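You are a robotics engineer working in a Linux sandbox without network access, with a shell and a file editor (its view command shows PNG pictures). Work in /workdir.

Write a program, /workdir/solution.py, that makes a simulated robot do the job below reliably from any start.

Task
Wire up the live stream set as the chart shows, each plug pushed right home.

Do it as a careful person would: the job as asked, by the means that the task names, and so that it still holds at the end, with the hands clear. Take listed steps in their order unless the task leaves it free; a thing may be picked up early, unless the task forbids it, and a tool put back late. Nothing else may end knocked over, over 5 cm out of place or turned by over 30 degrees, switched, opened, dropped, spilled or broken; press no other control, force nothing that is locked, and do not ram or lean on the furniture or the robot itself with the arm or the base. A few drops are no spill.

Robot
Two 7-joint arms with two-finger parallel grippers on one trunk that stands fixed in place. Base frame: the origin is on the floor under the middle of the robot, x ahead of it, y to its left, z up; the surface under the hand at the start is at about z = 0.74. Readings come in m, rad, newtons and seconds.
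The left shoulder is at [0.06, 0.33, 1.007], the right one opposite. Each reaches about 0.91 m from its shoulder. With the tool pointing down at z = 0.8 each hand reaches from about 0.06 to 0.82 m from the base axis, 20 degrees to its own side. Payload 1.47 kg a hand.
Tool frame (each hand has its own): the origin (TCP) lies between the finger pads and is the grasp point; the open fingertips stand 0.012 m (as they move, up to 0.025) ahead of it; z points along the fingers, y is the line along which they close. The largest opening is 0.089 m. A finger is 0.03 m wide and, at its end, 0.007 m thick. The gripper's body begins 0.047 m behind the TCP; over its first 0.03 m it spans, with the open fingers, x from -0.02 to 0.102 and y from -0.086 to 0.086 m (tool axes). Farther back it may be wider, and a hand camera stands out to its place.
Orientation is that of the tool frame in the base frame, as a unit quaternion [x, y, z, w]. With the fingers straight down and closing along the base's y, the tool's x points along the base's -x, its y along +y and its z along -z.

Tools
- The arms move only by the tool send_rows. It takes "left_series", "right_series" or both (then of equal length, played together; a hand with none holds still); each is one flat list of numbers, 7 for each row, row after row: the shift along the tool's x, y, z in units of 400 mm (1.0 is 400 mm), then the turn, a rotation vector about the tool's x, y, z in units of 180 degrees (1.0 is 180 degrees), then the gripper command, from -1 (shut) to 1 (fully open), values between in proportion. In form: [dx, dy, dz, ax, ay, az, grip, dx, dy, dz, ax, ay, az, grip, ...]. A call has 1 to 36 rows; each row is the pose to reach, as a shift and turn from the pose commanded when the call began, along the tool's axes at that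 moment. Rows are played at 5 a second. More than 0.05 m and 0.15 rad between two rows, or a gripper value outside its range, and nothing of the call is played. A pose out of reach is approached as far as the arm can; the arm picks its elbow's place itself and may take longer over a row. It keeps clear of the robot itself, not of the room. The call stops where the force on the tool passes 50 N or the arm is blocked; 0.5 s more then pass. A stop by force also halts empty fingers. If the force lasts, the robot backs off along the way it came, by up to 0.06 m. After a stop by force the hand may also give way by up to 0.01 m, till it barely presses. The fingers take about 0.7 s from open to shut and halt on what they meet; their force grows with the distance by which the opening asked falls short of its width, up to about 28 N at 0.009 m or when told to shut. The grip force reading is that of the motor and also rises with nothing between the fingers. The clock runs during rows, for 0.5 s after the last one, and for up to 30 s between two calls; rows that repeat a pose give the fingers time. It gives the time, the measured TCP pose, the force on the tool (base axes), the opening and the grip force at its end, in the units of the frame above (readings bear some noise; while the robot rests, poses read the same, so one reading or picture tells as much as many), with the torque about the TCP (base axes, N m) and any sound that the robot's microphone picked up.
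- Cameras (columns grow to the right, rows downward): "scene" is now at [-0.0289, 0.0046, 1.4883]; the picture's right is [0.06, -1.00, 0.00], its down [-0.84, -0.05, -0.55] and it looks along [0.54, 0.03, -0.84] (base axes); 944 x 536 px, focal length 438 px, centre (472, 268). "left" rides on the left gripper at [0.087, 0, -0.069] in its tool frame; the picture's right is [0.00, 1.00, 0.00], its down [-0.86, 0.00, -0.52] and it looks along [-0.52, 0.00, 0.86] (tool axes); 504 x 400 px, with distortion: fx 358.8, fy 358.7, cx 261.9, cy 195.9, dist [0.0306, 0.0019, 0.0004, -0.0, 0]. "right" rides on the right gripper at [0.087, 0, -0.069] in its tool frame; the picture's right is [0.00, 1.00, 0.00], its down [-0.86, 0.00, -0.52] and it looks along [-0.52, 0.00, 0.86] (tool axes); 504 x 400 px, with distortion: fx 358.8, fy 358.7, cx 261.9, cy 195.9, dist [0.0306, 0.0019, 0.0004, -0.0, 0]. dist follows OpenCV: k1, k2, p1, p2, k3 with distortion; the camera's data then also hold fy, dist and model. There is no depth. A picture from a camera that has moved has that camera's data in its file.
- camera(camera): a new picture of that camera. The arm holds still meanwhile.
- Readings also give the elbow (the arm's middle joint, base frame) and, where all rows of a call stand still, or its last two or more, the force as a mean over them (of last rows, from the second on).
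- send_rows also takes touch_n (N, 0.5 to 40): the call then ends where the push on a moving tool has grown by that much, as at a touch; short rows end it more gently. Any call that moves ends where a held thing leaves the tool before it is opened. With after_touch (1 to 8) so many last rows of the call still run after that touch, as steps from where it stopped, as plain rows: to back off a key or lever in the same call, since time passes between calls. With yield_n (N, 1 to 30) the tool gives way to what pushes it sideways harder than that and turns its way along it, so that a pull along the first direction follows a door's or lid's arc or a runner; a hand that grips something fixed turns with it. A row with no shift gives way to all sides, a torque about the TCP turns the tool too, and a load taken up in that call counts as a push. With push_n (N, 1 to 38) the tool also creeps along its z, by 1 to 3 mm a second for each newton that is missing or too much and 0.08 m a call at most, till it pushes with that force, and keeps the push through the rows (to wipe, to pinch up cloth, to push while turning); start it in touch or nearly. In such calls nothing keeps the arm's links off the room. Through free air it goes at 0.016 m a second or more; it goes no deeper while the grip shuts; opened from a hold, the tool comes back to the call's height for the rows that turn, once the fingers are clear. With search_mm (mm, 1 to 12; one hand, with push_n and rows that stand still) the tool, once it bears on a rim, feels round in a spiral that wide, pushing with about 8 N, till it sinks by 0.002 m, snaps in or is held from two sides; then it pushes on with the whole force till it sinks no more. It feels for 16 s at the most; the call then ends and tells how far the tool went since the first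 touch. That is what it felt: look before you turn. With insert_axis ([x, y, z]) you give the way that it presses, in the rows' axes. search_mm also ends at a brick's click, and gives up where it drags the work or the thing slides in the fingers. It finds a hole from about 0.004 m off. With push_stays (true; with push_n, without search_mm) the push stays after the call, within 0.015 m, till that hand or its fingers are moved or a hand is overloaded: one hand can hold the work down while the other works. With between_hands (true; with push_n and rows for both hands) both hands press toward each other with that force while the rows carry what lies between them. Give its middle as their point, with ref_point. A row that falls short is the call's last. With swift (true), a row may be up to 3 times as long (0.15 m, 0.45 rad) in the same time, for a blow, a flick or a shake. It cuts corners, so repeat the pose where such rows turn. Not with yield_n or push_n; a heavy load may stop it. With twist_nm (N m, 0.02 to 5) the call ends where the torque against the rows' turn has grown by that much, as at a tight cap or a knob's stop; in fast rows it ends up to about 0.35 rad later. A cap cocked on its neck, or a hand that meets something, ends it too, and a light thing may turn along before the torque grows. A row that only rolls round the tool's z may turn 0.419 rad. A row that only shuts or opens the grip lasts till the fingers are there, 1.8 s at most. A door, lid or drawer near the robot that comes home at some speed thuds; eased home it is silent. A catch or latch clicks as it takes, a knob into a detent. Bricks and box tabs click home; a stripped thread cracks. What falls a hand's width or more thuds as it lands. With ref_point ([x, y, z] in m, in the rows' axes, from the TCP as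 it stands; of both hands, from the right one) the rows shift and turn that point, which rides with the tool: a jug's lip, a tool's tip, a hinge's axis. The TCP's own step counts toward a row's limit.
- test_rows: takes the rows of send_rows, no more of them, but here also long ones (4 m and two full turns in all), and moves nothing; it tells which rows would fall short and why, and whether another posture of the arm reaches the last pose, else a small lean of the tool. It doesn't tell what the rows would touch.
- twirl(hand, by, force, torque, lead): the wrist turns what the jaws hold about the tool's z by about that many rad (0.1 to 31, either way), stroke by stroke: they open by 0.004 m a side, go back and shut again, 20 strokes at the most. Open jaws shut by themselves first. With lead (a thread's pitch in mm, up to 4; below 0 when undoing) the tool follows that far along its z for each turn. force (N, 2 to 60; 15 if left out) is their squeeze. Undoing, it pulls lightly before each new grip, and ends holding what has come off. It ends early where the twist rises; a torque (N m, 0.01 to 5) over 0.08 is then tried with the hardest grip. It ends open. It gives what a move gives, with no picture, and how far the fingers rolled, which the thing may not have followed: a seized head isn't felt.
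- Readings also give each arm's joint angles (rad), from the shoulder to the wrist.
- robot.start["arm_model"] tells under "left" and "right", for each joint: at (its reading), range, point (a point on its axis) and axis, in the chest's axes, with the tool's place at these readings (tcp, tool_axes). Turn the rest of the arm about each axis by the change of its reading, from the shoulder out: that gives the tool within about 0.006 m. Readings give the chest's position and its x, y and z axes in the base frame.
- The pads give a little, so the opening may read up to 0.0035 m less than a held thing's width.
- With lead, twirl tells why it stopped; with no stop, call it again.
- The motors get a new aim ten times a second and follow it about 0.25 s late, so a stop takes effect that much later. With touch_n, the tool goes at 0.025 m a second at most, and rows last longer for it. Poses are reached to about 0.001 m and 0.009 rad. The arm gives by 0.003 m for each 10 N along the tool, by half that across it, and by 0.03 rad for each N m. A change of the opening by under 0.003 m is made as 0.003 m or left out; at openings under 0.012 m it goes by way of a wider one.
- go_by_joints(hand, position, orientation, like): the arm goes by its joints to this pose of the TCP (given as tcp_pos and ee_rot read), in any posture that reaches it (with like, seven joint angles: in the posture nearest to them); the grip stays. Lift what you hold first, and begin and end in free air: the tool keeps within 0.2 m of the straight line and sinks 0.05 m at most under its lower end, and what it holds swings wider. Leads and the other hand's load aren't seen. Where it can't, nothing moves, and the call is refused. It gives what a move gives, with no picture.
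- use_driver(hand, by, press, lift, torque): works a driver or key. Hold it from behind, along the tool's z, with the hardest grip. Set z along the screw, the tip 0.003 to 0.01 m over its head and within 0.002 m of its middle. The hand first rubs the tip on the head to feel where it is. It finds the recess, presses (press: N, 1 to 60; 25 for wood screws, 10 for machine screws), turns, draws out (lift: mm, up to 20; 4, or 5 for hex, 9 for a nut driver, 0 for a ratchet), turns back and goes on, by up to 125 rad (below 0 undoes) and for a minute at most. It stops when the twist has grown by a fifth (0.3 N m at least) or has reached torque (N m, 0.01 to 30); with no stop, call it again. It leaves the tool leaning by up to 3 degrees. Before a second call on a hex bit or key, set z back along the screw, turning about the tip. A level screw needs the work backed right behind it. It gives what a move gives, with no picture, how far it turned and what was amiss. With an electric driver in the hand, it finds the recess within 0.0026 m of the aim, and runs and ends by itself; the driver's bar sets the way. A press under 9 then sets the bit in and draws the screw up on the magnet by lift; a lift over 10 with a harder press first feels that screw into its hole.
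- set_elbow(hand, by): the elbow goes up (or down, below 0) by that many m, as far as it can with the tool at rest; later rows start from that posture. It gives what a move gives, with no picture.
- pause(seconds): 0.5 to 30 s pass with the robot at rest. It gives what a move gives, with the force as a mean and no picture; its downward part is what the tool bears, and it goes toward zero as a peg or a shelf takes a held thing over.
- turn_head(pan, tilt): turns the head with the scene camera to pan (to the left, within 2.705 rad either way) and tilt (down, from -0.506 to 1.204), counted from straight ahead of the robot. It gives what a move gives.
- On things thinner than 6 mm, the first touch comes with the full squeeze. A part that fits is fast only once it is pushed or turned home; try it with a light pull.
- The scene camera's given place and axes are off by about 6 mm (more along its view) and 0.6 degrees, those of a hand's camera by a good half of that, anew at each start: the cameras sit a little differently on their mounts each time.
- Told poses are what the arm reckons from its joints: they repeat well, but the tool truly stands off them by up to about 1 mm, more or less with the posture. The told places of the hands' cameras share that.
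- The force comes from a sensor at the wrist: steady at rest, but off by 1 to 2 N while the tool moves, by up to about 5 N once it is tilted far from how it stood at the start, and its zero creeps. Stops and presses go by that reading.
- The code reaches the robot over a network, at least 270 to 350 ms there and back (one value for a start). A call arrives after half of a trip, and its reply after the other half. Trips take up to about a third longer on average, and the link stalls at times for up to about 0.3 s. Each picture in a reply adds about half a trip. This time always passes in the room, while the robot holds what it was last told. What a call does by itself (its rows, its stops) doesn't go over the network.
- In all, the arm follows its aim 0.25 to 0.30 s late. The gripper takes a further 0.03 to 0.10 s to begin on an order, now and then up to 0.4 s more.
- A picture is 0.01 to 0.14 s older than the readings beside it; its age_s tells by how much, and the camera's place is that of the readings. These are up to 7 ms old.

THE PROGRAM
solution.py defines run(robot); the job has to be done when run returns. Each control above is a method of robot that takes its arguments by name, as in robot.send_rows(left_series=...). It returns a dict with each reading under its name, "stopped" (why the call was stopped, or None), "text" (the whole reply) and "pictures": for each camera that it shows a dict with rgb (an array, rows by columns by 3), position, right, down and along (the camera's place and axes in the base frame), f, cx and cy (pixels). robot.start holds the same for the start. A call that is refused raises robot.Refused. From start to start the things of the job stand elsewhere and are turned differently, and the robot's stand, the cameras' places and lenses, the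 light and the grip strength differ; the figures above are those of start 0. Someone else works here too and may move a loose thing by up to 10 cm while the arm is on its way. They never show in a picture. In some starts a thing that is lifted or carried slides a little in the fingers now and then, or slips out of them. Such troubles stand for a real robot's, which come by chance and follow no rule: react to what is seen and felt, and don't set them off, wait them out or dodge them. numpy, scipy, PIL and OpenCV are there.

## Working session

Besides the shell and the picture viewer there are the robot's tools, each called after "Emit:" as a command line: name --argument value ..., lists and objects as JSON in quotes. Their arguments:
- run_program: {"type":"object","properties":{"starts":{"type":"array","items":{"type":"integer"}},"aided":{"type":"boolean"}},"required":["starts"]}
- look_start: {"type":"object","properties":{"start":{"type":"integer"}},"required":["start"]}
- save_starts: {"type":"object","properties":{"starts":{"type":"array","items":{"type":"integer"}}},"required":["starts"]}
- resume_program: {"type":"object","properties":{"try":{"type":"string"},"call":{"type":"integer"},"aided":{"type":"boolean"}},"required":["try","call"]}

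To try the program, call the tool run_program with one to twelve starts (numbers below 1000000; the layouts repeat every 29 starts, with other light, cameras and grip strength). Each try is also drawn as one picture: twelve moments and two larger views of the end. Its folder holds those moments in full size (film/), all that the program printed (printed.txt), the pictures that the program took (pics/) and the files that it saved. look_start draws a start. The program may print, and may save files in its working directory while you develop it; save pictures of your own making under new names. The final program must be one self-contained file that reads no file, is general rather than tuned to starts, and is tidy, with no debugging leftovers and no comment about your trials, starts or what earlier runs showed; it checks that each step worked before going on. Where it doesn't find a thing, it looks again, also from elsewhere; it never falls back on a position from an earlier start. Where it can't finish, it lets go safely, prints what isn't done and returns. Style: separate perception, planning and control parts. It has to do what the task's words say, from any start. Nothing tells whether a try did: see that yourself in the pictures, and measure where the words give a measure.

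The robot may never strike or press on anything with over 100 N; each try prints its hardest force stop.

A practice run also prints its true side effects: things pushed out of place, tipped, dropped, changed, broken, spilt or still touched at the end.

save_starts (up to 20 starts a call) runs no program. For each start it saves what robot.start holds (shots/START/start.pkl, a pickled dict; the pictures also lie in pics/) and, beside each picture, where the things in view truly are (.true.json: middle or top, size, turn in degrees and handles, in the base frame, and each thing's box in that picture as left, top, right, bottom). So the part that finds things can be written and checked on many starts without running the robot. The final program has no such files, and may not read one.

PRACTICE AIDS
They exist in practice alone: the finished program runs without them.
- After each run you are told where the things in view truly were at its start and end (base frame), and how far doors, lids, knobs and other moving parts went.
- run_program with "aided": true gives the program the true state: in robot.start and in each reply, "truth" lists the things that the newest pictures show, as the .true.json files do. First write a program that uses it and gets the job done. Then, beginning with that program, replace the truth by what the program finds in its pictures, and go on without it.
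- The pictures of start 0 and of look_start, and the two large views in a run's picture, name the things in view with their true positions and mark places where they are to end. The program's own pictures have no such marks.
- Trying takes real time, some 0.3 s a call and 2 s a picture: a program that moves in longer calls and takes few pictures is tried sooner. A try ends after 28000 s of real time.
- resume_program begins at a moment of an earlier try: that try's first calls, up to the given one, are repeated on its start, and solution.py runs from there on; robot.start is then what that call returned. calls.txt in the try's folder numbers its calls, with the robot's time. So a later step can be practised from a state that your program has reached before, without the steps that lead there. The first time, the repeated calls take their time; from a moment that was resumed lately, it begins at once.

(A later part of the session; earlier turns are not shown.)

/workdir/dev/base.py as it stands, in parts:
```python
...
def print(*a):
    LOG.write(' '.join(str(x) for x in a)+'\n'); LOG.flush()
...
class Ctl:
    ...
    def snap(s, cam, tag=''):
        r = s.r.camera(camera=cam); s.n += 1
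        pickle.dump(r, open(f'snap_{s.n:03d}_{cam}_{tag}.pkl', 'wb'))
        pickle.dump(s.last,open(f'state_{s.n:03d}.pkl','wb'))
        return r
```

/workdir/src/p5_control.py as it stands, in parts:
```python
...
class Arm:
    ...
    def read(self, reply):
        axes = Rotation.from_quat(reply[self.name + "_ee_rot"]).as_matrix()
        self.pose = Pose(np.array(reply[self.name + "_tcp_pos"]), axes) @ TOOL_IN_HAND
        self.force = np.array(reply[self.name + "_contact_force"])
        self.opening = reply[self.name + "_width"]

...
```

Emit:
run_program --starts '[0,1,2,3,4,5,7,8]'

```text
start 0: the program ran to its end; ended at 1550 s after 726 calls; force stops 0; side effects: none; picture: runs/017_start0/film.png
truly, at the start (base frame, m): purple lead middle [0.385, 0.347, 0.743]; purple plug middle [0.523, 0.345, 0.747], turned -114.0 degrees; purple plug middle [0.479, 0.246, 0.747], turned -114.0 degrees; red lead middle [0.406, 0.059, 0.743]; red plug middle [0.497, 0.149, 0.745], turned -70.0 degrees; red plug middle [0.533, 0.047, 0.745], turned -70.0 degrees; green lead middle [0.324, 0.01, 0.743]; green plug middle [0.433, 0.083, 0.746], turned -80.0 degrees; green plug middle [0.451, -0.024, 0.746], turned -81.0 degrees; blue lead middle [0.291, -0.108, 0.741]; blue plug middle [0.414, -0.072, 0.745], turned -99.0 degrees; blue plug middle [0.398, -0.178, 0.745], turned -99.0 degrees; yellow lead middle [0.326, -0.357, 0.743]; yellow plug middle [0.446, -0.309, 0.746], turned -93.0 degrees; yellow plug middle [0.44, -0.417, 0.746], turned -93.0 degrees; phone dock middle [0.645, -0.233, 0.844], turned -97.0 degrees
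truly, at the end (base frame, m): purple lead middle [0.528, 0.216, 0.756]; purple plug middle [0.637, 0.31, 0.774], turned -69.0 degrees; purple plug middle [0.658, 0.19, 0.774], turned -72.0 degrees; red lead middle [0.524, 0.066, 0.756]; red plug middle [0.678, 0.105, 0.773], turned -74.0 degrees; red plug middle [0.583, -0.017, 0.773], turned -99.0 degrees; green lead middle [0.548, -0.054, 0.766]; green plug middle [0.695, 0.064, 0.774], turned -73.0 degrees; green plug middle [0.598, -0.197, 0.774], turned -100.0 degrees; blue lead middle [0.471, -0.142, 0.755]; blue plug middle [0.575, -0.062, 0.773], turned -98.0 degrees; blue plug middle [0.586, -0.243, 0.773], turned -103.0 degrees; yellow lead middle [0.482, -0.248, 0.755]; yellow plug middle [0.569, -0.108, 0.774], turned -98.0 degrees; yellow plug middle [0.575, -0.395, 0.774], turned -90.0 degrees; ring light middle [0.655, -0.395, 0.929], turned -90.0 degrees

start 1: the program ran to its end; ended at 1297 s after 552 calls; force stops 0; side effects: none; picture: runs/017_start1/film.png
truly, at the start (base frame, m): purple lead middle [0.533, 0.426, 0.743]; purple plug middle [0.67, 0.407, 0.747], turned -121.0 degrees; purple plug middle [0.614, 0.314, 0.747], turned -121.0 degrees; red lead middle [0.495, 0.146, 0.743]; red plug middle [0.61, 0.202, 0.745], turned -88.0 degrees; red plug middle [0.613, 0.094, 0.745], turned -88.0 degrees; green lead middle [0.454, 0.107, 0.745]; green plug middle [0.575, 0.162, 0.746], turned -87.0 degrees; green plug middle [0.572, 0.049, 0.746], turned -93.0 degrees; blue lead middle [0.479, -0.006, 0.743]; blue plug middle [0.607, 0.0, 0.745], turned -107.0 degrees; blue plug middle [0.568, -0.099, 0.745], turned -113.0 degrees; yellow lead middle [0.385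, -0.268, 0.741]; yellow plug middle [0.512, -0.249, 0.746], turned -106.0 degrees; yellow plug middle [0.483, -0.352, 0.746], turned -106.0 degrees; ring light middle [0.745, -0.354, 0.929], turned -94.0 degrees
truly, at the end (base frame, m): purple lead middle [0.619, 0.282, 0.756]; purple plug middle [0.733, 0.356, 0.774], turned -86.0 degrees; purple plug middle [0.749, 0.249, 0.774], turned -72.0 degrees; red lead middle [0.529, 0.095, 0.749]; red plug middle [0.611, 0.202, 0.745], turned -76.0 degrees; red plug middle [0.666, 0.026, 0.774], turned -96.0 degrees; green lead middle [0.632, -0.007, 0.769]; green plug middle [0.781, 0.12, 0.773], turned -71.0 degrees; green plug middle [0.667, -0.153, 0.774], turned -91.0 degrees; blue lead middle [0.552, -0.109, 0.755]; blue plug middle [0.661, -0.02, 0.774], turned -94.0 degrees; blue plug middle [0.663, -0.201, 0.773], turned -91.0 degrees; yellow lead middle [0.568, -0.203, 0.758]; yellow plug middle [0.657, -0.066, 0.774], turned -96.0 degrees; yellow plug middle [0.665, -0.347, 0.774], turned -95.0 degrees
Not done: red lead to mixer POWER
Not done: green lead to mixer LIVE

start 2: the program ran to its end; ended at 1003 s after 562 calls; force stops 0; side effects: none; picture: runs/017_start2/film.png
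truly, at the start (base frame, m): purple lead middle [0.451, 0.299, 0.743]; purple plug middle [0.588, 0.32, 0.747], turned -104.0 degrees; purple plug middle [0.561, 0.215, 0.747], turned -104.0 degrees; red lead middle [0.519, 0.066, 0.743]; red plug middle [0.636, 0.117, 0.745], turned -91.0 degrees; red plug middle [0.634, 0.009, 0.745], turned -91.0 degrees; green lead middle [0.405, 0.087, 0.743]; green plug middle [0.535, 0.072, 0.746], turned -119.0 degrees; green plug middle [0.48, -0.02, 0.746], turned -121.0 degrees; blue lead middle [0.46, -0.107, 0.743]; blue plug middle [0.582, -0.069, 0.745], turned -98.0 degrees; blue plug middle [0.568, -0.176, 0.745], turned -98.0 degrees; yellow lead middle [0.498, -0.335, 0.743]; yellow plug middle [0.627, -0.343, 0.746], turned -119.0 degrees; yellow plug middle [0.575, -0.438, 0.746], turned -119.0 degrees
truly, at the end (base frame, m): purple lead middle [0.589, 0.246, 0.756]; purple plug middle [0.7, 0.31, 0.774], turned -81.0 degrees; purple plug middle [0.726, 0.202, 0.774], turned -101.0 degrees; red lead middle [0.577, 0.065, 0.755]; red plug middle [0.702, 0.117, 0.773], turned -100.0 degrees; red plug middle [0.676, -0.016, 0.773], turned -93.0 degrees; green lead middle [0.576, -0.047, 0.76]; green plug middle [0.698, 0.073, 0.774], turned -100.0 degrees; green plug middle [0.643, -0.197, 0.774], turned -89.0 degrees; blue lead middle [0.548, -0.146, 0.753]; blue plug middle [0.675, -0.064, 0.773], turned -88.0 degrees; blue plug middle [0.639, -0.244, 0.773], turned -91.0 degrees; yellow lead middle [0.582, -0.25, 0.761]; yellow plug middle [0.676, -0.109, 0.774], turned -90.0 degrees; yellow plug middle [0.675, -0.395, 0.774], turned -90.0 degrees

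start 3: the program ran to its end; ended at 823 s after 421 calls; force stops 0; side effects: none; picture: runs/017_start3/film.png
truly, at the start (base frame, m): purple lead middle [0.381, 0.274, 0.743]; purple plug middle [0.511, 0.32, 0.747], turned -94.0 degrees; purple plug middle [0.504, 0.212, 0.747], turned -94.0 degrees; red lead middle [0.399, 0.124, 0.743]; red plug middle [0.507, 0.169, 0.745], turned -105.0 degrees; red plug middle [0.519, 0.054, 0.745], turned -95.0 degrees; green lead middle [0.402, 0.107, 0.744]; green plug middle [0.538, 0.097, 0.746], turned -116.0 degrees; green plug middle [0.478, 0.007, 0.746], turned -117.0 degrees; blue lead middle [0.403, -0.09, 0.743]; blue plug middle [0.52, -0.036, 0.745], turned -91.0 degrees; blue plug middle [0.519, -0.144, 0.745], turned -91.0 degrees; yellow lead middle [0.323, -0.295, 0.743]; yellow plug middle [0.452, -0.303, 0.746], turned -118.0 degrees; yellow plug middle [0.401, -0.398, 0.746], turned -118.0 degrees; mixer middle [0.647, 0.124, 0.779], turned -95.0 degrees
truly, at the end (base frame, m): purple lead middle [0.482, 0.276, 0.756]; purple plug middle [0.625, 0.311, 0.774], turned -102.0 degrees; purple plug middle [0.584, 0.195, 0.774], turned -95.0 degrees; red lead middle [0.485, 0.033, 0.756]; red plug middle [0.569, 0.107, 0.774], turned -94.0 degrees; red plug middle [0.624, -0.024, 0.774], turned -93.0 degrees; green lead middle [0.52, -0.088, 0.761]; green plug middle [0.57, 0.063, 0.774], turned -94.0 degrees; green plug middle [0.652, -0.215, 0.774], turned -85.0 degrees; blue lead middle [0.528, -0.176, 0.755]; blue plug middle [0.621, -0.071, 0.773], turned -88.0 degrees; blue plug middle [0.652, -0.262, 0.773], turned -89.0 degrees; yellow lead middle [0.505,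 -0.248, 0.756]; yellow plug middle [0.621, -0.116, 0.774], turned -92.0 degrees; yellow plug middle [0.571, -0.402, 0.774], turned -95.0 degrees; ring light middle [0.651, -0.41, 0.929], turned -95.0 degrees

start 4: the program ran to its end; ended at 1415 s after 653 calls; force stops 1, the hardest at 50 N; side effects: none; picture: runs/017_start4/film.png
truly, at the start (base frame, m): purple lead middle [0.328, 0.192, 0.743]; purple plug middle [0.454, 0.248, 0.747], turned -89.0 degrees; purple plug middle [0.456, 0.14, 0.747], turned -89.0 degrees; red lead middle [0.415, -0.085, 0.744]; red plug middle [0.472, 0.016, 0.745], turned -64.0 degrees; red plug middle [0.559, -0.073, 0.745], turned -65.0 degrees; green lead middle [0.35, -0.103, 0.743]; green plug middle [0.473, -0.057, 0.746], turned -92.0 degrees; green plug middle [0.465, -0.165, 0.746], turned -94.0 degrees; blue lead middle [0.414, -0.246, 0.743]; blue plug middle [0.534, -0.201, 0.745], turned -95.0 degrees; blue plug middle [0.526, -0.309, 0.745], turned -95.0 degrees; yellow lead middle [0.377, -0.369, 0.743]; yellow plug middle [0.506, -0.372, 0.746], turned -116.0 degrees; yellow plug middle [0.459, -0.469, 0.746], turned -116.0 degrees; phone dock middle [0.633, -0.286, 0.844], turned -93.0 degrees
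truly, at the end (base frame, m): purple lead middle [0.545, 0.148, 0.756]; purple plug middle [0.62, 0.262, 0.774], turned -61.0 degrees; purple plug middle [0.696, 0.142, 0.774], turned -72.0 degrees; red lead middle [0.556, 0.024, 0.757]; red plug middle [0.715, 0.055, 0.774], turned -73.0 degrees; red plug middle [0.602, -0.057, 0.774], turned -96.0 degrees; green lead middle [0.558, -0.089, 0.759]; green plug middle [0.725, 0.012, 0.773], turned -70.0 degrees; green plug middle [0.568, -0.238, 0.774], turned -102.0 degrees; blue lead middle [0.467, -0.182, 0.755]; blue plug middle [0.597, -0.103, 0.775], turned -96.0 degrees; blue plug middle [0.554, -0.285, 0.773], turned -102.0 degrees; yellow lead middle [0.5, -0.241, 0.763]; yellow plug middle [0.593, -0.148, 0.774], turned -97.0 degrees; yellow plug middle [0.585, -0.407, 0.774], turned -115.0 degrees; ring light middle [0.659, -0.438, 0.929], turned -112.0 degrees
Not done: green lead to mixer LIVE

start 5: the program ran to its end; ended at 1671 s after 779 calls; force stops 0; side effects: none; picture: runs/017_start5/film.png
truly, at the start (base frame, m): purple lead middle [0.505, 0.294, 0.743]; purple plug middle [0.627, 0.357, 0.747], turned -85.0 degrees; purple plug middle [0.638, 0.249, 0.747], turned -86.0 degrees; red lead middle [0.488, 0.242, 0.743]; red plug middle [0.607, 0.291, 0.745], turned -92.0 degrees; red plug middle [0.6, 0.183, 0.745], turned -93.0 degrees; green lead middle [0.491, 0.055, 0.743]; green plug middle [0.621, 0.037, 0.746], turned -122.0 degrees; green plug middle [0.563, -0.054, 0.746], turned -122.0 degrees; blue lead middle [0.496, -0.205, 0.743]; blue plug middle [0.609, -0.145, 0.745], turned -87.0 degrees; blue plug middle [0.615, -0.253, 0.745], turned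 -87.0 degrees; yellow lead middle [0.384, -0.161, 0.74]; yellow plug middle [0.516, -0.136, 0.746], turned -102.0 degrees; yellow plug middle [0.478, -0.244, 0.747], turned -103.0 degrees; phone dock middle [0.75, -0.19, 0.844], turned -90.0 degrees
truly, at the end (base frame, m): purple lead middle [0.589, 0.283, 0.756]; purple plug middle [0.725, 0.356, 0.774], turned -77.0 degrees; purple plug middle [0.698, 0.237, 0.774], turned -74.0 degrees; red lead middle [0.603, 0.09, 0.755]; red plug middle [0.714, 0.15, 0.772], turned -74.0 degrees; red plug middle [0.719, 0.036, 0.774], turned -106.0 degrees; green lead middle [0.641, -0.039, 0.756]; green plug middle [0.73, 0.109, 0.774], turned -74.0 degrees; green plug middle [0.749, -0.166, 0.774], turned -87.0 degrees; blue lead middle [0.62, -0.091, 0.752]; blue plug middle [0.704, -0.007, 0.774], turned -106.0 degrees; blue plug middle [0.744, -0.203, 0.767], turned -117.0 degrees; yellow lead middle [0.599, -0.19, 0.754]; yellow plug middle [0.691, -0.051, 0.774], turned -107.0 degrees; yellow plug middle [0.675, -0.345, 0.774], turned -90.0 degrees
Not done: red lead to mixer POWER
Not done: blue lead to phone dock POWER

start 7: the program ran to its end; ended at 849 s after 451 calls; force stops 0; side effects: none; picture: runs/017_start7/film.png
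truly, at the start (base frame, m): purple lead middle [0.429, 0.357, 0.743]; purple plug middle [0.561, 0.398, 0.747], turned -96.0 degrees; purple plug middle [0.55, 0.291, 0.747], turned -96.0 degrees; red lead middle [0.504, 0.134, 0.743]; red plug middle [0.626, 0.169, 0.745], turned -97.0 degrees; red plug middle [0.61, 0.062, 0.745], turned -95.0 degrees; green lead middle [0.444, 0.138, 0.744]; green plug middle [0.545, 0.218, 0.746], turned -78.0 degrees; green plug middle [0.574, 0.119, 0.746], turned -75.0 degrees; blue lead middle [0.494, -0.161, 0.742]; blue plug middle [0.575, -0.082, 0.745], turned -60.0 degrees; blue plug middle [0.63, -0.175, 0.745], turned -60.0 degrees; yellow lead middle [0.44, -0.263, 0.743]; yellow plug middle [0.559, -0.214, 0.746], turned -92.0 degrees; yellow plug middle [0.554, -0.322, 0.746], turned -92.0 degrees
truly, at the end (base frame, m): purple lead middle [0.564, 0.359, 0.756]; purple plug middle [0.7, 0.414, 0.774], turned -79.0 degrees; purple plug middle [0.677, 0.308, 0.774], turned -94.0 degrees; red lead middle [0.565, 0.144, 0.756]; red plug middle [0.663, 0.22, 0.774], turned -94.0 degrees; red plug middle [0.692, 0.082, 0.774], turned -91.0 degrees; green lead middle [0.587, 0.036, 0.759]; green plug middle [0.664, 0.176, 0.774], turned -94.0 degrees; green plug middle [0.703, -0.101, 0.774], turned -100.0 degrees; blue lead middle [0.585, -0.036, 0.755]; blue plug middle [0.691, 0.035, 0.774], turned -88.0 degrees; blue plug middle [0.692, -0.148, 0.774], turned -99.0 degrees; yellow lead middle [0.595, -0.137, 0.756]; yellow plug middle [0.692, -0.01, 0.774], turned -90.0 degrees; yellow plug middle [0.687, -0.295, 0.774], turned -121.0 degrees

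start 8: the program ran to its end; ended at 1836 s after 933 calls; force stops 1, the hardest at 50 N; side effects: none; picture: runs/017_start8/film.png
truly, at the start (base frame, m): purple lead middle [0.418, 0.126, 0.744]; purple plug middle [0.544, 0.19, 0.747], turned -81.0 degrees; purple plug middle [0.547, 0.085, 0.747], turned -87.0 degrees; red lead middle [0.474, 0.189, 0.743]; red plug middle [0.588, 0.248, 0.745], turned -88.0 degrees; red plug middle [0.591, 0.14, 0.745], turned -88.0 degrees; green lead middle [0.432, -0.057, 0.743]; green plug middle [0.547, -0.003, 0.746], turned -93.0 degrees; green plug middle [0.554, -0.112, 0.746], turned -90.0 degrees; blue lead middle [0.399, -0.092, 0.743]; blue plug middle [0.523, -0.049, 0.745], turned -92.0 degrees; blue plug middle [0.507, -0.155, 0.745], turned -99.0 degrees; yellow lead middle [0.4, -0.307, 0.743]; yellow plug middle [0.485, -0.21, 0.746], turned -66.0 degrees; yellow plug middle [0.529, -0.308, 0.746], turned -66.0 degrees; mixer middle [0.719, 0.131, 0.779], turned -88.0 degrees
truly, at the end (base frame, m): purple lead middle [0.652, 0.272, 0.785]; purple plug middle [0.67, 0.312, 0.774], turned -90.0 degrees; purple plug middle [0.733, 0.201, 0.774], turned -61.0 degrees; red lead middle [0.657, 0.033, 0.757]; red plug middle [0.767, 0.121, 0.774], turned -65.0 degrees; red plug middle [0.77, -0.039, 0.773], turned -97.0 degrees; green lead middle [0.636, -0.052, 0.755]; green plug middle [0.788, 0.081, 0.773], turned -60.0 degrees; green plug middle [0.639, -0.209, 0.774], turned -89.0 degrees; blue lead middle [0.586, -0.151, 0.75]; blue plug middle [0.744, -0.09, 0.745], turned -84.0 degrees; blue plug middle [0.636, -0.257, 0.774], turned -90.0 degrees; yellow lead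 middle [0.604, -0.233, 0.762]; yellow plug middle [0.747, -0.124, 0.774], turned -108.0 degrees; yellow plug middle [0.625, -0.395, 0.774], turned -90.0 degrees
Not done: red lead to charger SOUND
Not done: blue lead to charger PHONE
Not done: green lead to mixer LIVE
```

```bash
cd /workdir && for s in 0 1 2 3 4 5 7 8; do echo "== $s"; grep -n "NEXT\|SETBACK" runs/017_start$s/log.txt | cut -c1-170 | sed 's/lead to //g'; done
```

```text
== 0
51:NEXT purple mixer MIC
111:NEXT purple microphone OUT
179:NEXT yellow charger LAMP
236:NEXT yellow ring light POWER
286:NEXT blue charger PHONE
351:NEXT blue phone dock POWER
403:NEXT red charger SOUND
455:NEXT green mixer LIVE
510:NEXT red mixer POWER
563:NEXT green phone dock AUDIO
== 1
51:NEXT blue charger PHONE
147:NEXT blue phone dock POWER
205:NEXT yellow charger LAMP
257:NEXT yellow ring light POWER
307:NEXT purple mixer MIC
399:NEXT purple microphone OUT
466:NEXT green phone dock AUDIO
512:NEXT red charger SOUND
530:SETBACK ['red charger SOUND'] the left hand was stopped: stopped in row 5 (left hand): the held thing left the tool; the commanded pose is now the measured on
547:NEXT red charger SOUND
598:NEXT green mixer LIVE
717:SETBACK [] the push was stopped
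728:SETBACK [] the fingers came down on something
739:SETBACK [] the fingers came down on something
750:SETBACK [] the fingers came down on something
761:SETBACK [] the fingers came down on something
772:SETBACK [] the fingers came down on something
789:NEXT red mixer POWER
801:SETBACK ['red mixer POWER'] the fingers came down on something
815:NEXT red mixer POWER
827:SETBACK ['red mixer POWER'] the fingers came down on something
841:NEXT red mixer POWER
853:SETBACK ['red mixer POWER'] the fingers came down on something
867:NEXT red mixer POWER
879:SETBACK ['red mixer POWER'] the fingers came down on something
893:NEXT red mixer POWER
905:SETBACK ['red mixer POWER'] the fingers came down on something
919:NEXT red mixer POWER
931:SETBACK ['red mixer POWER'] the fingers came down on something
945:NEXT red mixer POWER
957:SETBACK ['red mixer POWER'] the fingers came down on something
== 2
51:NEXT purple mixer MIC
116:NEXT purple microphone OUT
179:NEXT green mixer LIVE
231:NEXT red charger SOUND
288:NEXT blue charger PHONE
349:NEXT blue phone dock POWER
402:NEXT yellow charger LAMP
454:NEXT yellow ring light POWER
499:NEXT red mixer POWER
517:SETBACK ['red mixer POWER'] the plug had to be laid out first
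531:NEXT red mixer POWER
584:NEXT green phone dock AUDIO
602:SETBACK ['green phone dock AUDIO'] the plug had to be laid out first
614:NEXT green phone dock AUDIO
632:SETBACK ['green phone dock AUDIO'] the plug had to be laid out first
644:NEXT green phone dock AUDIO
662:SETBACK ['green phone dock AUDIO'] the plug had to be laid out first
674:NEXT green phone dock AUDIO
699:SETBACK ['green phone dock AUDIO'] the plug has slid in the fingers
711:NEXT green phone dock AUDIO
== 3
51:NEXT blue charger PHONE
122:NEXT blue phone dock POWER
195:NEXT yellow charger LAMP
252:NEXT yellow ring light POWER
307:NEXT purple mixer MIC
371:NEXT purple microphone OUT
453:NEXT green phone dock AUDIO
471:SETBACK ['green phone dock AUDIO'] the plug had to be laid out first
487:NEXT red charger SOUND
506:SETBACK ['red charger SOUND'] the plug had to be laid out first
522:NEXT red charger SOUND
594:NEXT red mixer POWER
643:NEXT green mixer LIVE
686:NEXT green phone dock AUDIO
== 4
51:NEXT purple mixer MIC
116:NEXT purple microphone OUT
184:NEXT yellow ring light POWER
241:NEXT yellow charger LAMP
266:SETBACK ['yellow charger LAMP'] the plug has slid in the fingers
287:NEXT yellow charger LAMP
342:NEXT blue phone dock POWER
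407:NEXT green phone dock AUDIO
465:NEXT green mixer LIVE
732:SETBACK [] the push was stopped
835:NEXT red mixer POWER
886:NEXT red charger SOUND
944:NEXT blue charger PHONE
962:SETBACK ['blue charger PHONE'] the plug had to be laid out first
980:NEXT blue charger PHONE
1004:SETBACK ['blue charger PHONE'] the plug had to be laid out first
1016:NEXT blue charger PHONE
1028:SETBACK ['blue charger PHONE'] the fingers came down on something
1042:NEXT blue charger PHONE
1054:SETBACK ['blue charger PHONE'] the fingers came down on something
1068:NEXT blue charger PHONE
1086:SETBACK ['blue charger PHONE'] the plug had to be laid out first
1098:NEXT blue charger PHONE
1116:SETBACK ['blue charger PHONE'] the plug had to be laid out first
1128:NEXT blue charger PHONE
== 5
51:NEXT purple mixer MIC
111:NEXT purple microphone OUT
194:NEXT green mixer LIVE
256:NEXT red charger SOUND
328:NEXT red mixer POWER
387:NEXT yellow ring light POWER
411:SETBACK ['yellow ring light POWER'] the plug had to be laid out first
429:NEXT yellow charger LAMP
476:NEXT blue charger PHONE
544:NEXT green phone dock AUDIO
679:NEXT blue phone dock POWER
764:NEXT yellow ring light POWER
883:SETBACK ['blue phone dock POWER'] no loose plug is in sight
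907:SETBACK ['blue phone dock POWER'] no loose plug is in sight
925:NEXT blue phone dock POWER
934:SETBACK ['blue phone dock POWER'] the views of the plug don't agree
959:NEXT blue phone dock POWER
967:SETBACK ['blue phone dock POWER'] the views of the plug don't agree
991:SETBACK ['blue phone dock POWER'] no loose plug is in sight
1016:NEXT blue phone dock POWER
1024:SETBACK ['blue phone dock POWER'] the views of the plug don't agree
1048:SETBACK ['blue phone dock POWER'] no loose plug is in sight
1109:SETBACK [] the fingers came down on something
1229:SETBACK [] the fingers shut on nothing
1244:SETBACK [] the fingers shut on nothing
1259:SETBACK [] the fingers shut on nothing
1274:SETBACK [] the fingers shut on nothing
1289:SETBACK [] the fingers shut on nothing
1304:SETBACK [] the fingers shut on nothing
1319:SETBACK [] the fingers shut on nothing
== 7
51:NEXT purple mixer MIC
111:NEXT purple microphone OUT
174:NEXT red charger SOUND
232:NEXT blue phone dock POWER
294:NEXT blue charger PHONE
353:NEXT yellow charger LAMP
401:NEXT yellow ring light POWER
447:NEXT green phone dock AUDIO
465:SETBACK ['green phone dock AUDIO'] the plug had to be laid out first
480:NEXT green phone dock AUDIO
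530:NEXT red mixer POWER
578:NEXT green mixer LIVE
599:SETBACK ['green mixer LIVE'] the left hand was stopped: stopped in row 21 (left hand): the held thing left the tool; the commanded pose is now the measured on
613:NEXT green mixer LIVE
== 8
51:NEXT purple mixer MIC
116:NEXT purple microphone OUT
174:NEXT green mixer LIVE
482:SETBACK [] the push was stopped
509:NEXT green phone dock AUDIO
565:NEXT red charger SOUND
799:NEXT red mixer POWER
812:SETBACK ['red mixer POWER'] the fingers came down on something
833:NEXT red mixer POWER
845:SETBACK ['red mixer POWER'] the fingers came down on something
865:NEXT blue charger PHONE
878:SETBACK ['blue charger PHONE'] the fingers came down on something
898:NEXT blue charger PHONE
918:SETBACK ['blue charger PHONE'] the plug had to be laid out first
936:NEXT yellow charger LAMP
984:NEXT yellow ring light POWER
1035:NEXT blue phone dock POWER
1091:NEXT red mixer POWER
1159:NEXT blue charger PHONE
1267:SETBACK [] the socket can't be seen
1283:SETBACK [] the socket can't be seen
1311:NEXT blue charger PHONE
1319:SETBACK ['blue charger PHONE'] the views of the plug don't agree
1329:NEXT blue charger PHONE
1337:SETBACK ['blue charger PHONE'] the views of the plug don't agree
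1400:SETBACK [] the fingers shut on nothing
1413:SETBACK [] the fingers came down on something
1428:SETBACK [] the fingers shut on nothing
1443:SETBACK [] the fingers shut on nothing
1513:SETBACK [] the fingers came down on something
```

```bash
cd /workdir && grep -v "^      " runs/017_start0/log.txt | grep -v "rank\|loose\|^  creep\|gap fit\|  held\|  measure\|changed.* 0.0" | cut -c1-170 | sed 's/lead to //g' | sed -n 1,175p
```

```text
calibrate left [-2.3, -1.4, -5.7] [181.01758 174.375   156.04102]
calibrate right [4.3, -1.6, -7.1] [182.65625 173.25    152.84375]
device microphone (660.0, 326.8, 20.0) (644.2, 312.5, 20.6)
device mixer (633.7, 140.4, 0.0) (618.6, 130.7, -0.6)
device charger (603.6, -59.4, -10.0) (590.7, -65.6, -9.0)
device phone dock (597.2, -224.3, -10.0) (584.1, -226.2, -6.6)
device ring light (602.2, -396.4, 0.0) (588.3, -395.4, 0.1)
scene fix [2.1, 2.3, 7.9] [-0.5, 0.3, -0.0]
NEXT purple mixer MIC
  examined jack [470.1, 249.7, 747.5] -24.1 rough off [1.9, 0.3, -0.0]
  grasp purple mixer MIC left firm cost 1.0 open 25.0 angles [-24.1, 0.0, 0.0] hold [20.0, -0.0, -19.0] place None
  width 14.7 z 0.2
  sight (618.6, 130.7, -0.6) (619.3, 130.7, -0.6)
  touch [0.0, 0.0] depth 18.6 at [-11.4, -0.0, -0.2]
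  watch creep [-0.0, 0.1] (619.3, 130.7, -0.6) felt 7.0 seen 7.3 snap False
  watch creep [0.1, -0.1] (619.5, 130.6, -0.6) felt 0.1 seen 0.3 snap True
NEXT purple microphone OUT
  examined jack [523.1, 347.7, 747.5] 17.2 rough off [2.9, 2.3, -0.0]
  grasp purple microphone OUT left firm cost 1.0 open 25.0 angles [17.2, 0.0, 0.0] hold [20.0, 0.0, -19.0] place None
  width 14.7 z 0.0
  sight (644.2, 312.5, 20.6) (644.2, 313.0, 21.0)
  touch [0.0, 0.0] depth 14.7 at [-15.3, -0.3, 0.1]
  watch creep False (644.7, 312.9, 20.6) felt 11.8 seen 11.6 snap False
  watch creep False (644.8, 312.9, 20.8) felt 8.7 seen 9.0 snap False
  watch creep False (644.5, 312.6, 20.9) felt 4.2 seen 4.3 snap False
  watch creep False (644.9, 312.7, 20.8) felt -0.8 seen -0.2 snap True
NEXT yellow charger LAMP
  examined barrel [445.4, -309.6, 746.5] -2.9 rough off [2.6, -0.4, -0.0]
  grasp yellow charger LAMP right firm cost 1.0 open 23.0 angles [-2.9, 0.0, 0.0] hold [20.0, 0.0, -20.0] place None
  width 12.8 z -0.1
  sight (590.7, -65.6, -9.0) (589.8, -65.5, -8.9)
  touch [0.0, 0.0] depth 4.3 at [-5.2, 0.0, -0.2]
  watch creep [0.9, 0.6] (590.8, -64.9, -8.9) felt 4.1 seen 3.8 snap False
  watch creep [0.5, 0.6] (590.3, -64.9, -8.9) felt -0.0 seen 0.2 snap True
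NEXT yellow ring light POWER
  examined barrel [445.1, -395.5, 746.5] -73.2 rough off [0.9, -2.5, 0.0]
  grasp yellow ring light POWER right firm cost 1.0 open 23.0 angles [-73.2, 0.0, 0.0] hold [20.0, 0.0, -20.0] place None
  width 12.8 z 0.0
  sight (588.3, -395.4, 0.1) (588.3, -395.4, -0.3)
  touch [0.0, 0.0] depth 5.5 at [-4.0, -0.2, -0.4]
  watch creep [0.5, 0.3] (588.7, -395.1, -0.3) felt -1.0 seen -0.7 snap True
NEXT blue charger PHONE
  examined USB-A [414.3, -72.3, 745.1] -8.9 rough off [-0.3, 0.3, -0.0]
  grasp blue charger PHONE right firm cost 1.0 open 28.0 angles [-8.9, 0.0, 0.0] hold [20.0, 0.0, -21.4] place None
  width 18.0 z 0.4
  sight (590.3, -64.9, -8.9) (590.2, -64.9, -9.3)
  touch [0.0, 0.0] depth 4.0 at [-4.0, -0.1, 0.2]
  watch creep [0.3, -0.0] (590.5, -65.0, -9.3) felt 2.9 seen 2.3 snap False
  watch creep [0.2, 0.2] (590.4, -64.8, -9.3) felt 1.5 seen 1.1 snap False
  watch creep [0.2, 0.2] (590.4, -64.8, -9.3) felt -0.3 seen -0.4 snap False
  watch creep [0.5, 0.4] (590.7, -64.6, -9.3) felt -2.1 seen -1.6 snap True
NEXT blue phone dock POWER
  examined USB-C [407.2, -190.6, 744.8] -55.0 rough off [0.8, 0.6, -0.0]
  grasp blue phone dock POWER right firm cost 1.0 open 24.0 angles [-55.0, 0.0, 0.0] hold [20.0, 0.0, -21.7] place None
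  width 14.1 z 0.2
  sight (584.1, -226.2, -6.6) (583.9, -226.0, -6.6)
  touch [0.0, 0.0] depth 1.9 at [-4.1, 0.7, 0.1]
  watch creep [0.4, 0.2] (584.3, -225.8, -6.6) felt 2.3 seen 2.2 snap False
  watch creep [0.0, 0.2] (583.9, -225.8, -6.6) felt -1.3 seen -0.7 snap True
NEXT red charger SOUND
  examined USB-A [533.8, 47.2, 745.1] 20.0 rough off [0.2, 0.8, -0.0]
  grasp red charger SOUND left firm cost 1.0 open 28.0 angles [20.0, 0.0, 0.0] hold [20.0, -0.0, -21.4] place None
  width 18.0 z 0.3
  sight (590.7, -64.6, -9.3) (591.3, -65.0, -9.1)
  touch [0.0, 0.0] depth 4.1 at [-3.9, -0.5, -0.3]
  watch creep [-0.0, 0.1] (591.3, -64.9, -9.1) felt 2.5 seen 2.7 snap False
  watch creep [0.1, 0.2] (591.4, -64.8, -9.1) felt -1.2 seen -1.1 snap True
NEXT green mixer LIVE
  examined mini jack [431.5, 81.8, 746.0] 9.7 rough off [0.5, 0.2, -0.0]
  grasp green mixer LIVE left firm cost 1.0 open 22.0 angles [9.7, 0.0, 0.0] hold [20.0, -0.0, -20.5] place None
  width 12.1 z 0.2
  sight (619.5, 130.6, -0.6) (618.9, 130.8, -0.7)
  touch [0.0, 0.0] depth 6.9 at [-7.1, 0.3, -0.2]
  watch creep [-0.7, 0.6] (618.2, 131.4, -0.7) felt 4.5 seen 4.3 snap False
  watch creep [-0.1, -1.0] (618.8, 129.8, -0.7) felt 1.8 seen 2.0 snap False
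  watch creep [0.7, -1.9] (619.6, 128.9, -0.7) felt -1.1 seen -0.7 snap True
NEXT red mixer POWER
  examined USB-C [500.4, 152.9, 744.8] 21.8 rough off [1.6, 1.1, -0.0]
  grasp red mixer POWER left firm cost 1.0 open 24.0 angles [21.8, 0.0, 0.0] hold [20.0, 0.0, -21.7] place None
  width 14.1 z 0.4
  sight (619.6, 128.9, -0.7) (619.9, 128.6, 0.1)
  touch [0.0, 0.0] depth 1.0 at [-5.0, -0.4, -0.0]
  watch creep [0.1, 0.2] (620.0, 128.7, 0.1) felt 4.2 seen 4.0 snap False
  watch creep [0.2, 0.0] (620.1, 128.6, 0.1) felt 3.3 seen 3.3 snap False
  watch creep [0.5, 0.3] (620.4, 128.9, 0.1) felt 0.5 seen 0.4 snap True
NEXT green phone dock AUDIO
  examined mini jack [474.5, -49.1, 746.0] -26.8 rough off [1.5, -0.9, -0.0]
  grasp green phone dock AUDIO right firm cost 6.0 open 18.7 angles [-26.8, -8.0, 0.0] hold [26.1, -0.0, -26.2] place None
  width 11.7 z 0.4
  sight (583.9, -225.8, -6.6) (583.4, -226.3, -7.1)
  touch [0.0, 0.0] depth 8.2 at [-5.8, -0.3, 0.5]
  watch creep [0.8, 0.0] (584.2, -226.2, -7.1) felt 4.8 seen 4.8 snap False
  watch creep [0.5, 1.9] (583.9, -224.4, -7.1) felt 1.0 seen 3.1 snap False
  watch creep [1.8, 3.0] (585.2, -223.2, -7.1) felt -1.0 seen 2.0 snap False
  watch creep [2.7, 3.2] (586.0, -223.0, -7.1) felt -2.9 seen 1.0 snap False
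  watch creep [4.0, 3.8] (587.4, -222.5, -7.1) felt -4.9 seen 0.2 snap False
  watch creep False None felt -9.1 seen -2.6 snap False
  watch creep False None felt -14.6 seen -8.0 snap True
  changed phone dock 0.2
device phone dock (594.7, -226.0, -10.0) (594.8, -225.0, -7.8)
inspect purple microphone OUT (644.9, 312.7, 20.8) (644.2, 312.5, 20.9)
inspect purple mixer MIC (620.4, 128.9, 0.1) (620.2, 128.9, 0.3)
inspect red mixer POWER (620.2, 128.9, 0.3) (619.9, 129.1, 0.2)
inspect green mixer LIVE (619.9, 129.1, 0.2) (620.0, 128.9, 0.4)
inspect red charger SOUND (591.4, -64.8, -9.1) (591.0, -64.8, -9.2)
inspect blue charger PHONE (591.0, -64.8, -9.2) (590.7, -64.8, -9.3)
inspect yellow charger LAMP (590.7, -64.8, -9.3) (590.9, -65.2, -9.3)
inspect green phone dock AUDIO (594.8, -225.0, -7.8) (595.5, -225.0, -7.7)
inspect blue phone dock POWER (595.5, -225.0, -7.7) (595.2, -225.2, -7.6)
inspect yellow ring light POWER (588.7, -395.1, -0.3) (588.5, -395.2, -0.1)
inspect red mixer POWER (620.0, 128.9, 0.4) (620.1, 129.1, 0.2)
inspect green mixer LIVE (620.1, 129.1, 0.2) (620.0, 129.1, 0.4)
  width 12.1 z -0.2
  watch creep [0.2, -0.2] (620.2, 128.9, 0.4) felt 0.7 seen -0.3 snap False
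  watch creep [0.6, -0.4] (620.6, 128.8, 0.4) felt 0.2 seen -0.7 snap False
  watch creep [0.8, -1.1] (620.9, 128.0, 0.4) felt -0.4 seen -0.8 snap False
  watch creep [1.0, -1.3] (621.1, 127.8, 0.4) felt -0.8 seen -1.2 snap False
  watch creep [1.4, -1.5] (621.4, 127.6, 0.4) felt -0.9 seen -1.7 snap False
  watch creep [1.4, -1.9] (621.4, 127.2, 0.4) felt -1.6 seen -1.3 snap False
  watch creep [1.6, -2.1] (621.6, 127.1, 0.4) felt -2.2 seen -1.6 snap False
  watch creep [2.1, -2.7] (622.1, 126.4, 0.4) felt -2.7 seen -2.1 snap False
  watch creep [2.2, -3.0] (622.2, 126.1, 0.4) felt -3.3 seen -1.8 snap False
  watch creep [2.6, -3.3] (622.6, 125.8, 0.4) felt -3.5 seen -2.7 snap False
inspect green phone dock AUDIO (595.2, -225.2, -7.6) (595.0, -224.9, -7.8)
  width 12.1 z 0.1
  watch creep [0.7, 2.0] (595.8, -222.8, -7.8) felt -1.1 seen -1.8 snap False
  watch creep [2.0, 2.9] (597.1, -221.9, -7.8) felt -1.4 seen -2.4 snap False
  watch creep [3.3, 3.4] (598.3, -221.4, -7.8) felt -2.0 seen -2.6 snap False
  watch creep [4.6, 3.7] (599.6, -221.2, -7.8) felt -2.5 seen -2.9 snap False
  watch creep False None felt -4.4 seen -5.0 snap False
  watch creep False None felt -6.7 seen -6.9 snap False
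  changed phone dock 0.14
inspect purple microphone OUT (644.2, 312.5, 20.9) (644.4, 312.1, 20.9)
inspect purple mixer MIC (622.6, 125.8, 0.4) (622.9, 125.8, 2.0)
inspect red mixer POWER (622.9, 125.8, 2.0) (622.9, 126.1, 1.9)
inspect green mixer LIVE (622.9, 126.1, 1.9) (622.6, 126.4, 2.1)
inspect red charger SOUND (590.9, -65.2, -9.3) (591.1, -64.9, -9.2)
inspect blue charger PHONE (591.1, -64.9, -9.2) (590.9, -65.0, -9.3)
inspect yellow charger LAMP (590.9, -65.0, -9.3) (590.7, -65.2, -9.4)
inspect green phone dock AUDIO (599.6, -221.2, -7.8) (604.6, -223.4, -9.3)
inspect blue phone dock POWER (604.6, -223.4, -9.3) (604.6, -223.6, -9.3)
inspect yellow ring light POWER (588.5, -395.2, -0.1) (588.8, -395.4, 0.2)
inspect red mixer POWER (622.6, 126.4, 2.1) (622.9, 126.2, 1.8)
  width 14.1 z -0.5
  watch creep [-0.0, -0.3] (622.9, 125.9, 1.8) felt 0.6 seen 0.4 snap False
  watch creep [0.3, -0.2] (623.2, 126.0, 1.8) felt 0.8 seen 0.3 snap False
  watch creep [0.4, -0.0] (623.3, 126.2, 1.8) felt 0.7 seen 0.2 snap False
  watch creep [0.5, 0.0] (623.4, 126.2, 1.8) felt 0.6 seen 0.2 snap False
  watch creep [3.9, 2.8] (626.8, 128.9, 1.8) felt -0.2 seen -0.1 snap False
inspect green mixer LIVE (626.8, 128.9, 1.8) (627.3, 126.3, 2.4)
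  width 12.1 z 0.1
  watch creep [1.1, -1.0] (628.4, 125.3, 2.4) felt 0.2 seen -1.3 snap False
  watch creep [2.3, -1.9] (629.6, 124.3, 2.4) felt -1.0 seen -1.9 snap False
  watch creep [3.4, -2.6] (630.7, 123.7, 2.4) felt -1.7 seen -2.8 snap False
  watch creep [4.2, -2.8] (631.5, 123.5, 2.4) felt -2.1 seen -3.2 snap False
  watch creep [5.1, -3.2] (632.4, 123.1, 2.4) felt -3.2 seen -3.8 snap False
  watch creep [6.0, -3.2] (633.3, 123.0, 2.4) felt -3.9 seen -4.3 snap False
  watch creep [7.0, -3.5] (634.3, 122.8, 2.4) felt -4.5 seen -5.0 snap False
  watch creep [7.8, -3.9] (635.0, 122.4, 2.4) felt -4.8 seen -5.6 snap False
  watch creep [9.1, -3.9] (636.4, 122.3, 2.4) felt -6.1 seen -6.0 snap False
  changed mixer 0.29
device mixer (638.6, 126.5, 10.0) (638.7, 125.3, 5.6)
inspect purple microphone OUT (644.4, 312.1, 20.9) (644.2, 312.2, 20.8)
inspect purple mixer MIC (638.7, 125.3, 5.6) (638.9, 125.1, 5.6)
inspect red mixer POWER (638.9, 125.1, 5.6) (638.4, 125.5, 5.6)
inspect green mixer LIVE (638.4, 125.5, 5.6) (638.6, 125.6, 5.7)
inspect red charger SOUND (590.7, -65.2, -9.4) (591.0, -64.8, -9.2)
inspect blue charger PHONE (591.0, -64.8, -9.2) (591.3, -64.9, -9.4)
inspect yellow charger LAMP (591.3, -64.9, -9.4) (591.0, -65.1, -9.4)
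inspect green phone dock AUDIO (604.6, -223.6, -9.3) (605.0, -223.4, -9.4)
inspect blue phone dock POWER (605.0, -223.4, -9.4) (604.9, -223.7, -9.2)
inspect yellow ring light POWER (588.8, -395.4, 0.2) (589.2, -395.2, 0.2)
inspect red mixer POWER (638.6, 125.6, 5.7) (638.7, 125.5, 5.6)
inspect green mixer LIVE (638.7, 125.5, 5.6) (638.7, 125.7, 5.7)
  width 11.7 z 0.8
```

```bash
cd /workdir && cat > dev/insp.py <<'E'
import sys,glob,re
for d in sorted(glob.glob(f'/workdir/runs/{int(sys.argv[1]):03d}_*')):
    L=open(d+'/log.txt').read().splitlines(); print(d[-12:]); seen=set(); snap={}
    link=None
    for i,l in enumerate(L):
        if l.startswith('NEXT'): link=l[5:]
        m=re.match(r'  watch.*felt (\S+) seen (\S+) snap (\w+)',l)
        if m and link and not seen: snap[link]=(m[2],m[3])
        m=re.match(r'inspect (.*?) \(',l)
        if m and m[1] not in seen:
            seen.add(m[1]); o=[]
            for k in L[i+1:]:
                if not k.startswith('  gap fit'): break
                o.append(k[10:])
            print('  ',m[1].replace('lead to ','').ljust(26),snap.get(m[1]),L[i-1].split()[1],o[-1:] ,len(o))
E
python3 dev/insp.py 17
```

```text
s/017_start0
   purple microphone OUT      ('-0.2', 'True') 109 ['0.71 [0.4, -0.1, 0.0] [0.0, -1.2, -0.0]'] 1
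   purple mixer MIC           ('0.3', 'True') 110 ['0.71 [-0.5, 0.1, -0.0] [0.0, 3.0, 0.1]'] 1
   red mixer POWER            ('0.4', 'True') 111 ['0.68 [-0.8, -0.4, -0.0] [-0.1, 1.6, 0.4]'] 1
   green mixer LIVE           ('-0.7', 'True') 112 ['0.69 [-1.3, -0.4, -0.0] [-0.0, 3.6, 0.4]'] 1
   red charger SOUND          ('-1.1', 'True') 113 ['0.68 [0.0, -0.4, -0.0] [-0.0, 1.5, 0.4]'] 1
   blue charger PHONE         ('-1.6', 'True') 114 ['0.68 [0.1, -0.1, -0.0] [-0.0, 2.1, 1.0]'] 1
   yellow charger LAMP        ('0.2', 'True') 115 ['0.73 [-0.4, -0.1, -0.0] [0.0, 1.4, 1.7]'] 1
   green phone dock AUDIO     ('-8.0', 'True') 116 ['0.7 [-0.9, -0.5, -0.0] [0.0, 2.6, 1.0]'] 1
   blue phone dock POWER      ('-0.7', 'True') 117 ['0.67 [-0.5, 0.0, -0.0] [0.2, 0.5, -2.1]'] 1
   yellow ring light POWER    ('-0.7', 'True') 118 ['0.74 [-0.1, -0.1, -0.0] [0.1, 2.0, 0.1]'] 1
s/017_start1
   green mixer LIVE           ('5.1', 'False') 112 ['0.71 [-6.0, 0.3, -0.0] [-0.0, 3.5, -0.6]'] 1
   purple microphone OUT      ('0.8', 'True') 159 ['0.69 [-0.4, -0.2, -0.0] [0.2, 2.3, 0.1]'] 1
   purple mixer MIC           ('-1.5', 'True') 160 ['0.72 [-0.1, -0.6, -0.0] [-0.1, 3.0, -0.3]'] 1
   red charger SOUND          ('-1.7', 'True') 162 ['0.7 [0.5, -0.8, -0.0] [-0.2, -0.9, -0.4]'] 1
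   blue charger PHONE         ('-1.8', 'True') 163 ['0.65 [0.1, -0.6, -0.0] [0.0, -1.2, 2.1]'] 1
   yellow charger LAMP        ('-1.0', 'True') 164 ['0.73 [-0.0, -0.2, 0.0] [-0.0, 0.1, 0.6]'] 1
   green phone dock AUDIO     ('-1.0', 'True') 165 ['0.74 [0.1, -0.2, -0.0] [0.0, 1.6, -0.5]'] 1
   blue phone dock POWER      ('-0.5', 'True') 166 ['0.68 [-0.0, -0.3, -0.0] [0.0, 0.1, -0.5]'] 1
   yellow ring light POWER    ('-0.2', 'True') 167 ['0.74 [0.0, -0.1, 0.0] [-0.0, -0.5, -0.8]'] 1
s/017_start2
   purple microphone OUT      ('0.6', 'True') 124 ['0.71 [0.3, -0.3, 0.0] [0.1, -0.2, -0.2]'] 1
   purple mixer MIC           ('-0.8', 'True') 125 ['0.7 [-0.1, -0.1, -0.0] [0.1, 1.5, 0.1]'] 1
   red mixer POWER            ('-1.2', 'True') 126 ['0.69 [-0.1, -0.5, -0.0] [0.2, -0.0, 0.4]'] 1
   green mixer LIVE           ('-0.7', 'True') 127 ['0.7 [-0.1, -0.6, -0.0] [-0.0, 1.4, 0.3]'] 1
   red charger SOUND          ('-1.2', 'True') 128 ['0.66 [-0.3, 0.0, -0.0] [0.1, -0.1, -1.5]'] 1
   blue charger PHONE         ('-1.0', 'True') 129 ['0.67 [-0.5, -0.3, -0.0] [0.3, 1.4, 3.1]'] 1
   yellow charger LAMP        ('-1.1', 'True') 130 ['0.73 [0.0, 0.0, -0.0] [-0.0, -0.1, 0.9]'] 1
   green phone dock AUDIO     ('-2.2', 'True') 131 ['0.73 [-0.4, -0.6, -0.0] [0.1, 2.0, 1.2]'] 1
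   blue phone dock POWER      ('0.1', 'True') 132 ['0.68 [-0.8, 0.1, -0.0] [-0.0, 1.0, -1.1]'] 1
   yellow ring light POWER    ('-0.9', 'True') 133 ['0.71 [0.1, -0.1, -0.0] [0.0, -0.8, -0.7]'] 1
s/017_start3
   purple microphone OUT      ('0.3', 'True') 121 ['0.64 [-0.1, -0.2, -0.0] [0.1, 1.8, 0.0]'] 1
   purple mixer MIC           ('-0.2', 'True') 122 ['0.67 [-0.3, 0.0, -0.0] [0.1, 3.6, -0.1]'] 1
   red mixer POWER            ('-0.5', 'True') 123 ['0.68 [-0.1, -0.2, -0.0] [0.2, 1.4, -0.3]'] 1
   green mixer LIVE           ('-0.4', 'True') 124 ['0.7 [-0.3, -0.1, -0.0] [0.1, 2.6, 0.1]'] 1
   red charger SOUND          ('-2.1', 'True') 125 ['0.68 [0.5, -0.2, -0.0] [0.2, 0.0, 0.3]'] 1
   blue charger PHONE         ('-1.8', 'True') 126 ['0.67 [-0.3, -0.7, -0.0] [-0.0, 0.2, 4.1]'] 1
   yellow charger LAMP        ('-0.7', 'True') 127 ['0.71 [-0.0, 0.1, -0.0] [-0.0, 1.4, 0.9]'] 1
   green phone dock AUDIO     ('-1.3', 'True') 128 ['0.71 [0.0, -0.5, -0.0] [0.1, 4.2, -0.1]'] 1
   blue phone dock POWER      ('-1.5', 'True') 129 ['0.64 [-0.4, -0.0, -0.0] [0.1, 0.5, -4.0]'] 1
   yellow ring light POWER    ('-1.1', 'True') 130 ['0.74 [0.2, -0.3, -0.0] [0.0, 0.2, -0.4]'] 1
s/017_start4
   green mixer LIVE           ('5.2', 'False') 87 ['0.74 [-6.2, 0.3, -0.0] [-0.0, 3.5, -0.6]'] 1
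   purple microphone OUT      ('-0.1', 'True') 204 ['0.69 [0.4, -0.1, 0.0] [-0.0, 0.1, -0.0]'] 1
   purple mixer MIC           ('-0.2', 'True') 205 ['0.72 [0.2, -0.2, -0.0] [0.0, 0.3, -0.3]'] 1
   red mixer POWER            None 206 ['0.68 [-0.0, -0.3, -0.0] [-0.2, 1.5, 0.1]'] 1
   red charger SOUND          None 208 ['0.64 [-0.5, -0.4, -0.0] [0.0, 1.7, 1.2]'] 1
   blue charger PHONE         None 209 ['0.67 [-0.0, -0.1, -0.0] [0.0, 3.3, 1.0]'] 1
   yellow charger LAMP        ('-0.6', 'True') 210 ['0.73 [-0.5, 0.1, -0.0] [0.0, 0.1, -0.2]'] 1
   green phone dock AUDIO     ('-1.6', 'True') 211 ['0.73 [-0.1, -0.3, -0.0] [0.1, 1.8, -0.3]'] 1
   blue phone dock POWER      ('-1.2', 'True') 212 ['0.66 [-0.3, -0.2, -0.0] [0.1, 0.3, -0.9]'] 1
   yellow ring light POWER    ('-0.7', 'True') 213 ['0.73 [-0.4, 0.1, -0.0] [-0.0, 1.0, -3.2]'] 1
s/017_start5
   green phone dock AUDIO     ('5.7', 'False') 104 ['0.72 [-6.0, -0.3, -0.0] [0.1, 1.3, 1.4]'] 1
   purple microphone OUT      ('1.4', 'True') 141 ['0.69 [-0.2, -0.2, -0.0] [0.1, 1.8, -0.1]'] 1
   purple mixer MIC           ('-0.6', 'True') 142 ['0.73 [-0.1, -0.1, -0.0] [0.0, 1.7, 0.1]'] 1
   red mixer POWER            ('-0.4', 'True') 143 ['0.69 [-0.4, -0.2, -0.0] [0.1, 0.5, -1.3]'] 1
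   green mixer LIVE           ('-2.1', 'True') 144 ['0.74 [-0.6, -0.2, -0.0] [0.0, 2.6, 0.4]'] 1
   red charger SOUND          ('-2.3', 'True') 145 ['0.67 [-0.0, -0.7, -0.0] [0.1, 0.6, 2.0]'] 1
   blue charger PHONE         ('-1.7', 'True') 146 ['0.68 [0.2, -0.4, -0.0] [0.1, -0.0, 1.7]'] 1
   yellow charger LAMP        ('-1.4', 'True') 147 ['0.72 [-0.1, 0.1, -0.0] [0.0, 1.5, 1.0]'] 1
   blue phone dock POWER      None 149 ['0.04 [-10.7, 0.0, -0.0] [0.1, -0.6, -0.3]'] 3
   yellow ring light POWER    None 152 ['0.72 [-0.3, -0.5, -0.0] [-0.0, 0.7, -1.0]'] 1
s/017_start7
   purple microphone OUT      ('-0.0', 'True') 109 ['0.67 [0.6, -0.3, -0.0] [0.1, -1.0, -0.1]'] 1
   purple mixer MIC           ('-1.2', 'True') 110 ['0.69 [0.1, -0.0, -0.0] [0.0, 1.6, 0.4]'] 1
   red mixer POWER            ('-1.0', 'True') 111 ['0.68 [-0.0, -0.2, -0.0] [0.1, 1.0, 0.2]'] 1
   green mixer LIVE           ('-0.3', 'True') 112 ['0.69 [-0.8, -0.0, -0.0] [0.1, 3.5, 0.1]'] 1
   red charger SOUND          ('-1.4', 'True') 113 ['0.67 [0.3, -0.5, -0.0] [-0.0, 0.7, -0.1]'] 1
   blue charger PHONE         ('-2.4', 'True') 114 ['0.67 [-1.2, -0.3, -0.0] [0.4, 0.5, 6.6]'] 1
   yellow charger LAMP        ('-0.2', 'True') 115 ['0.72 [0.0, -0.1, -0.0] [0.0, 0.1, 0.9]'] 1
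   green phone dock AUDIO     ('-1.7', 'True') 116 ['0.71 [-0.1, -0.2, -0.0] [0.0, 1.8, -0.5]'] 1
   blue phone dock POWER      ('-1.1', 'True') 117 ['0.68 [0.1, -0.0, -0.0] [0.1, 0.5, -0.1]'] 1
   yellow ring light POWER    ('-1.1', 'True') 118 ['0.71 [-0.1, -0.2, 0.0] [-0.1, -0.3, -0.8]'] 1
s/017_start8
   green mixer LIVE           ('3.8', 'False') 41 ['0.71 [-4.7, 0.3, -0.0] [0.0, 2.7, -1.5]'] 1
   red charger SOUND          None 112 ['0.67 [-4.7, -0.6, -0.0] [-0.1, 4.2, 4.4]'] 1
   blue charger PHONE         None 217 ['0.01 [-2.4, 0.0, 0.0] [-0.0, 0.1, 0.1]'] 3
   purple microphone OUT      ('-0.5', 'True') 235 ['0.57 [-0.3, -0.0, 0.0] [0.1, 1.1, 0.0]'] 1
   purple mixer MIC           ('-0.3', 'True') 236 ['0.71 [-0.0, 0.1, 0.0] [0.0, 1.2, -0.2]'] 1
   red mixer POWER            None 237 ['0.67 [-0.4, -0.1, -0.0] [-0.4, 0.3, -4.4]'] 1
   yellow charger LAMP        None 240 ['0.71 [0.3, -1.1, -0.1] [0.2, -1.6, -0.6]'] 1
   green phone dock AUDIO     None 241 ['0.68 [-0.3, -0.3, -0.0] [0.1, 1.6, -0.2]'] 1
   blue phone dock POWER      None 242 ['0.65 [0.0, -0.0, -0.0] [0.3, 0.9, -1.0]'] 1
   yellow ring light POWER    None 243 ['0.7 [0.1, 0.3, -0.0] [-0.1, 0.0, -0.4]'] 1
```

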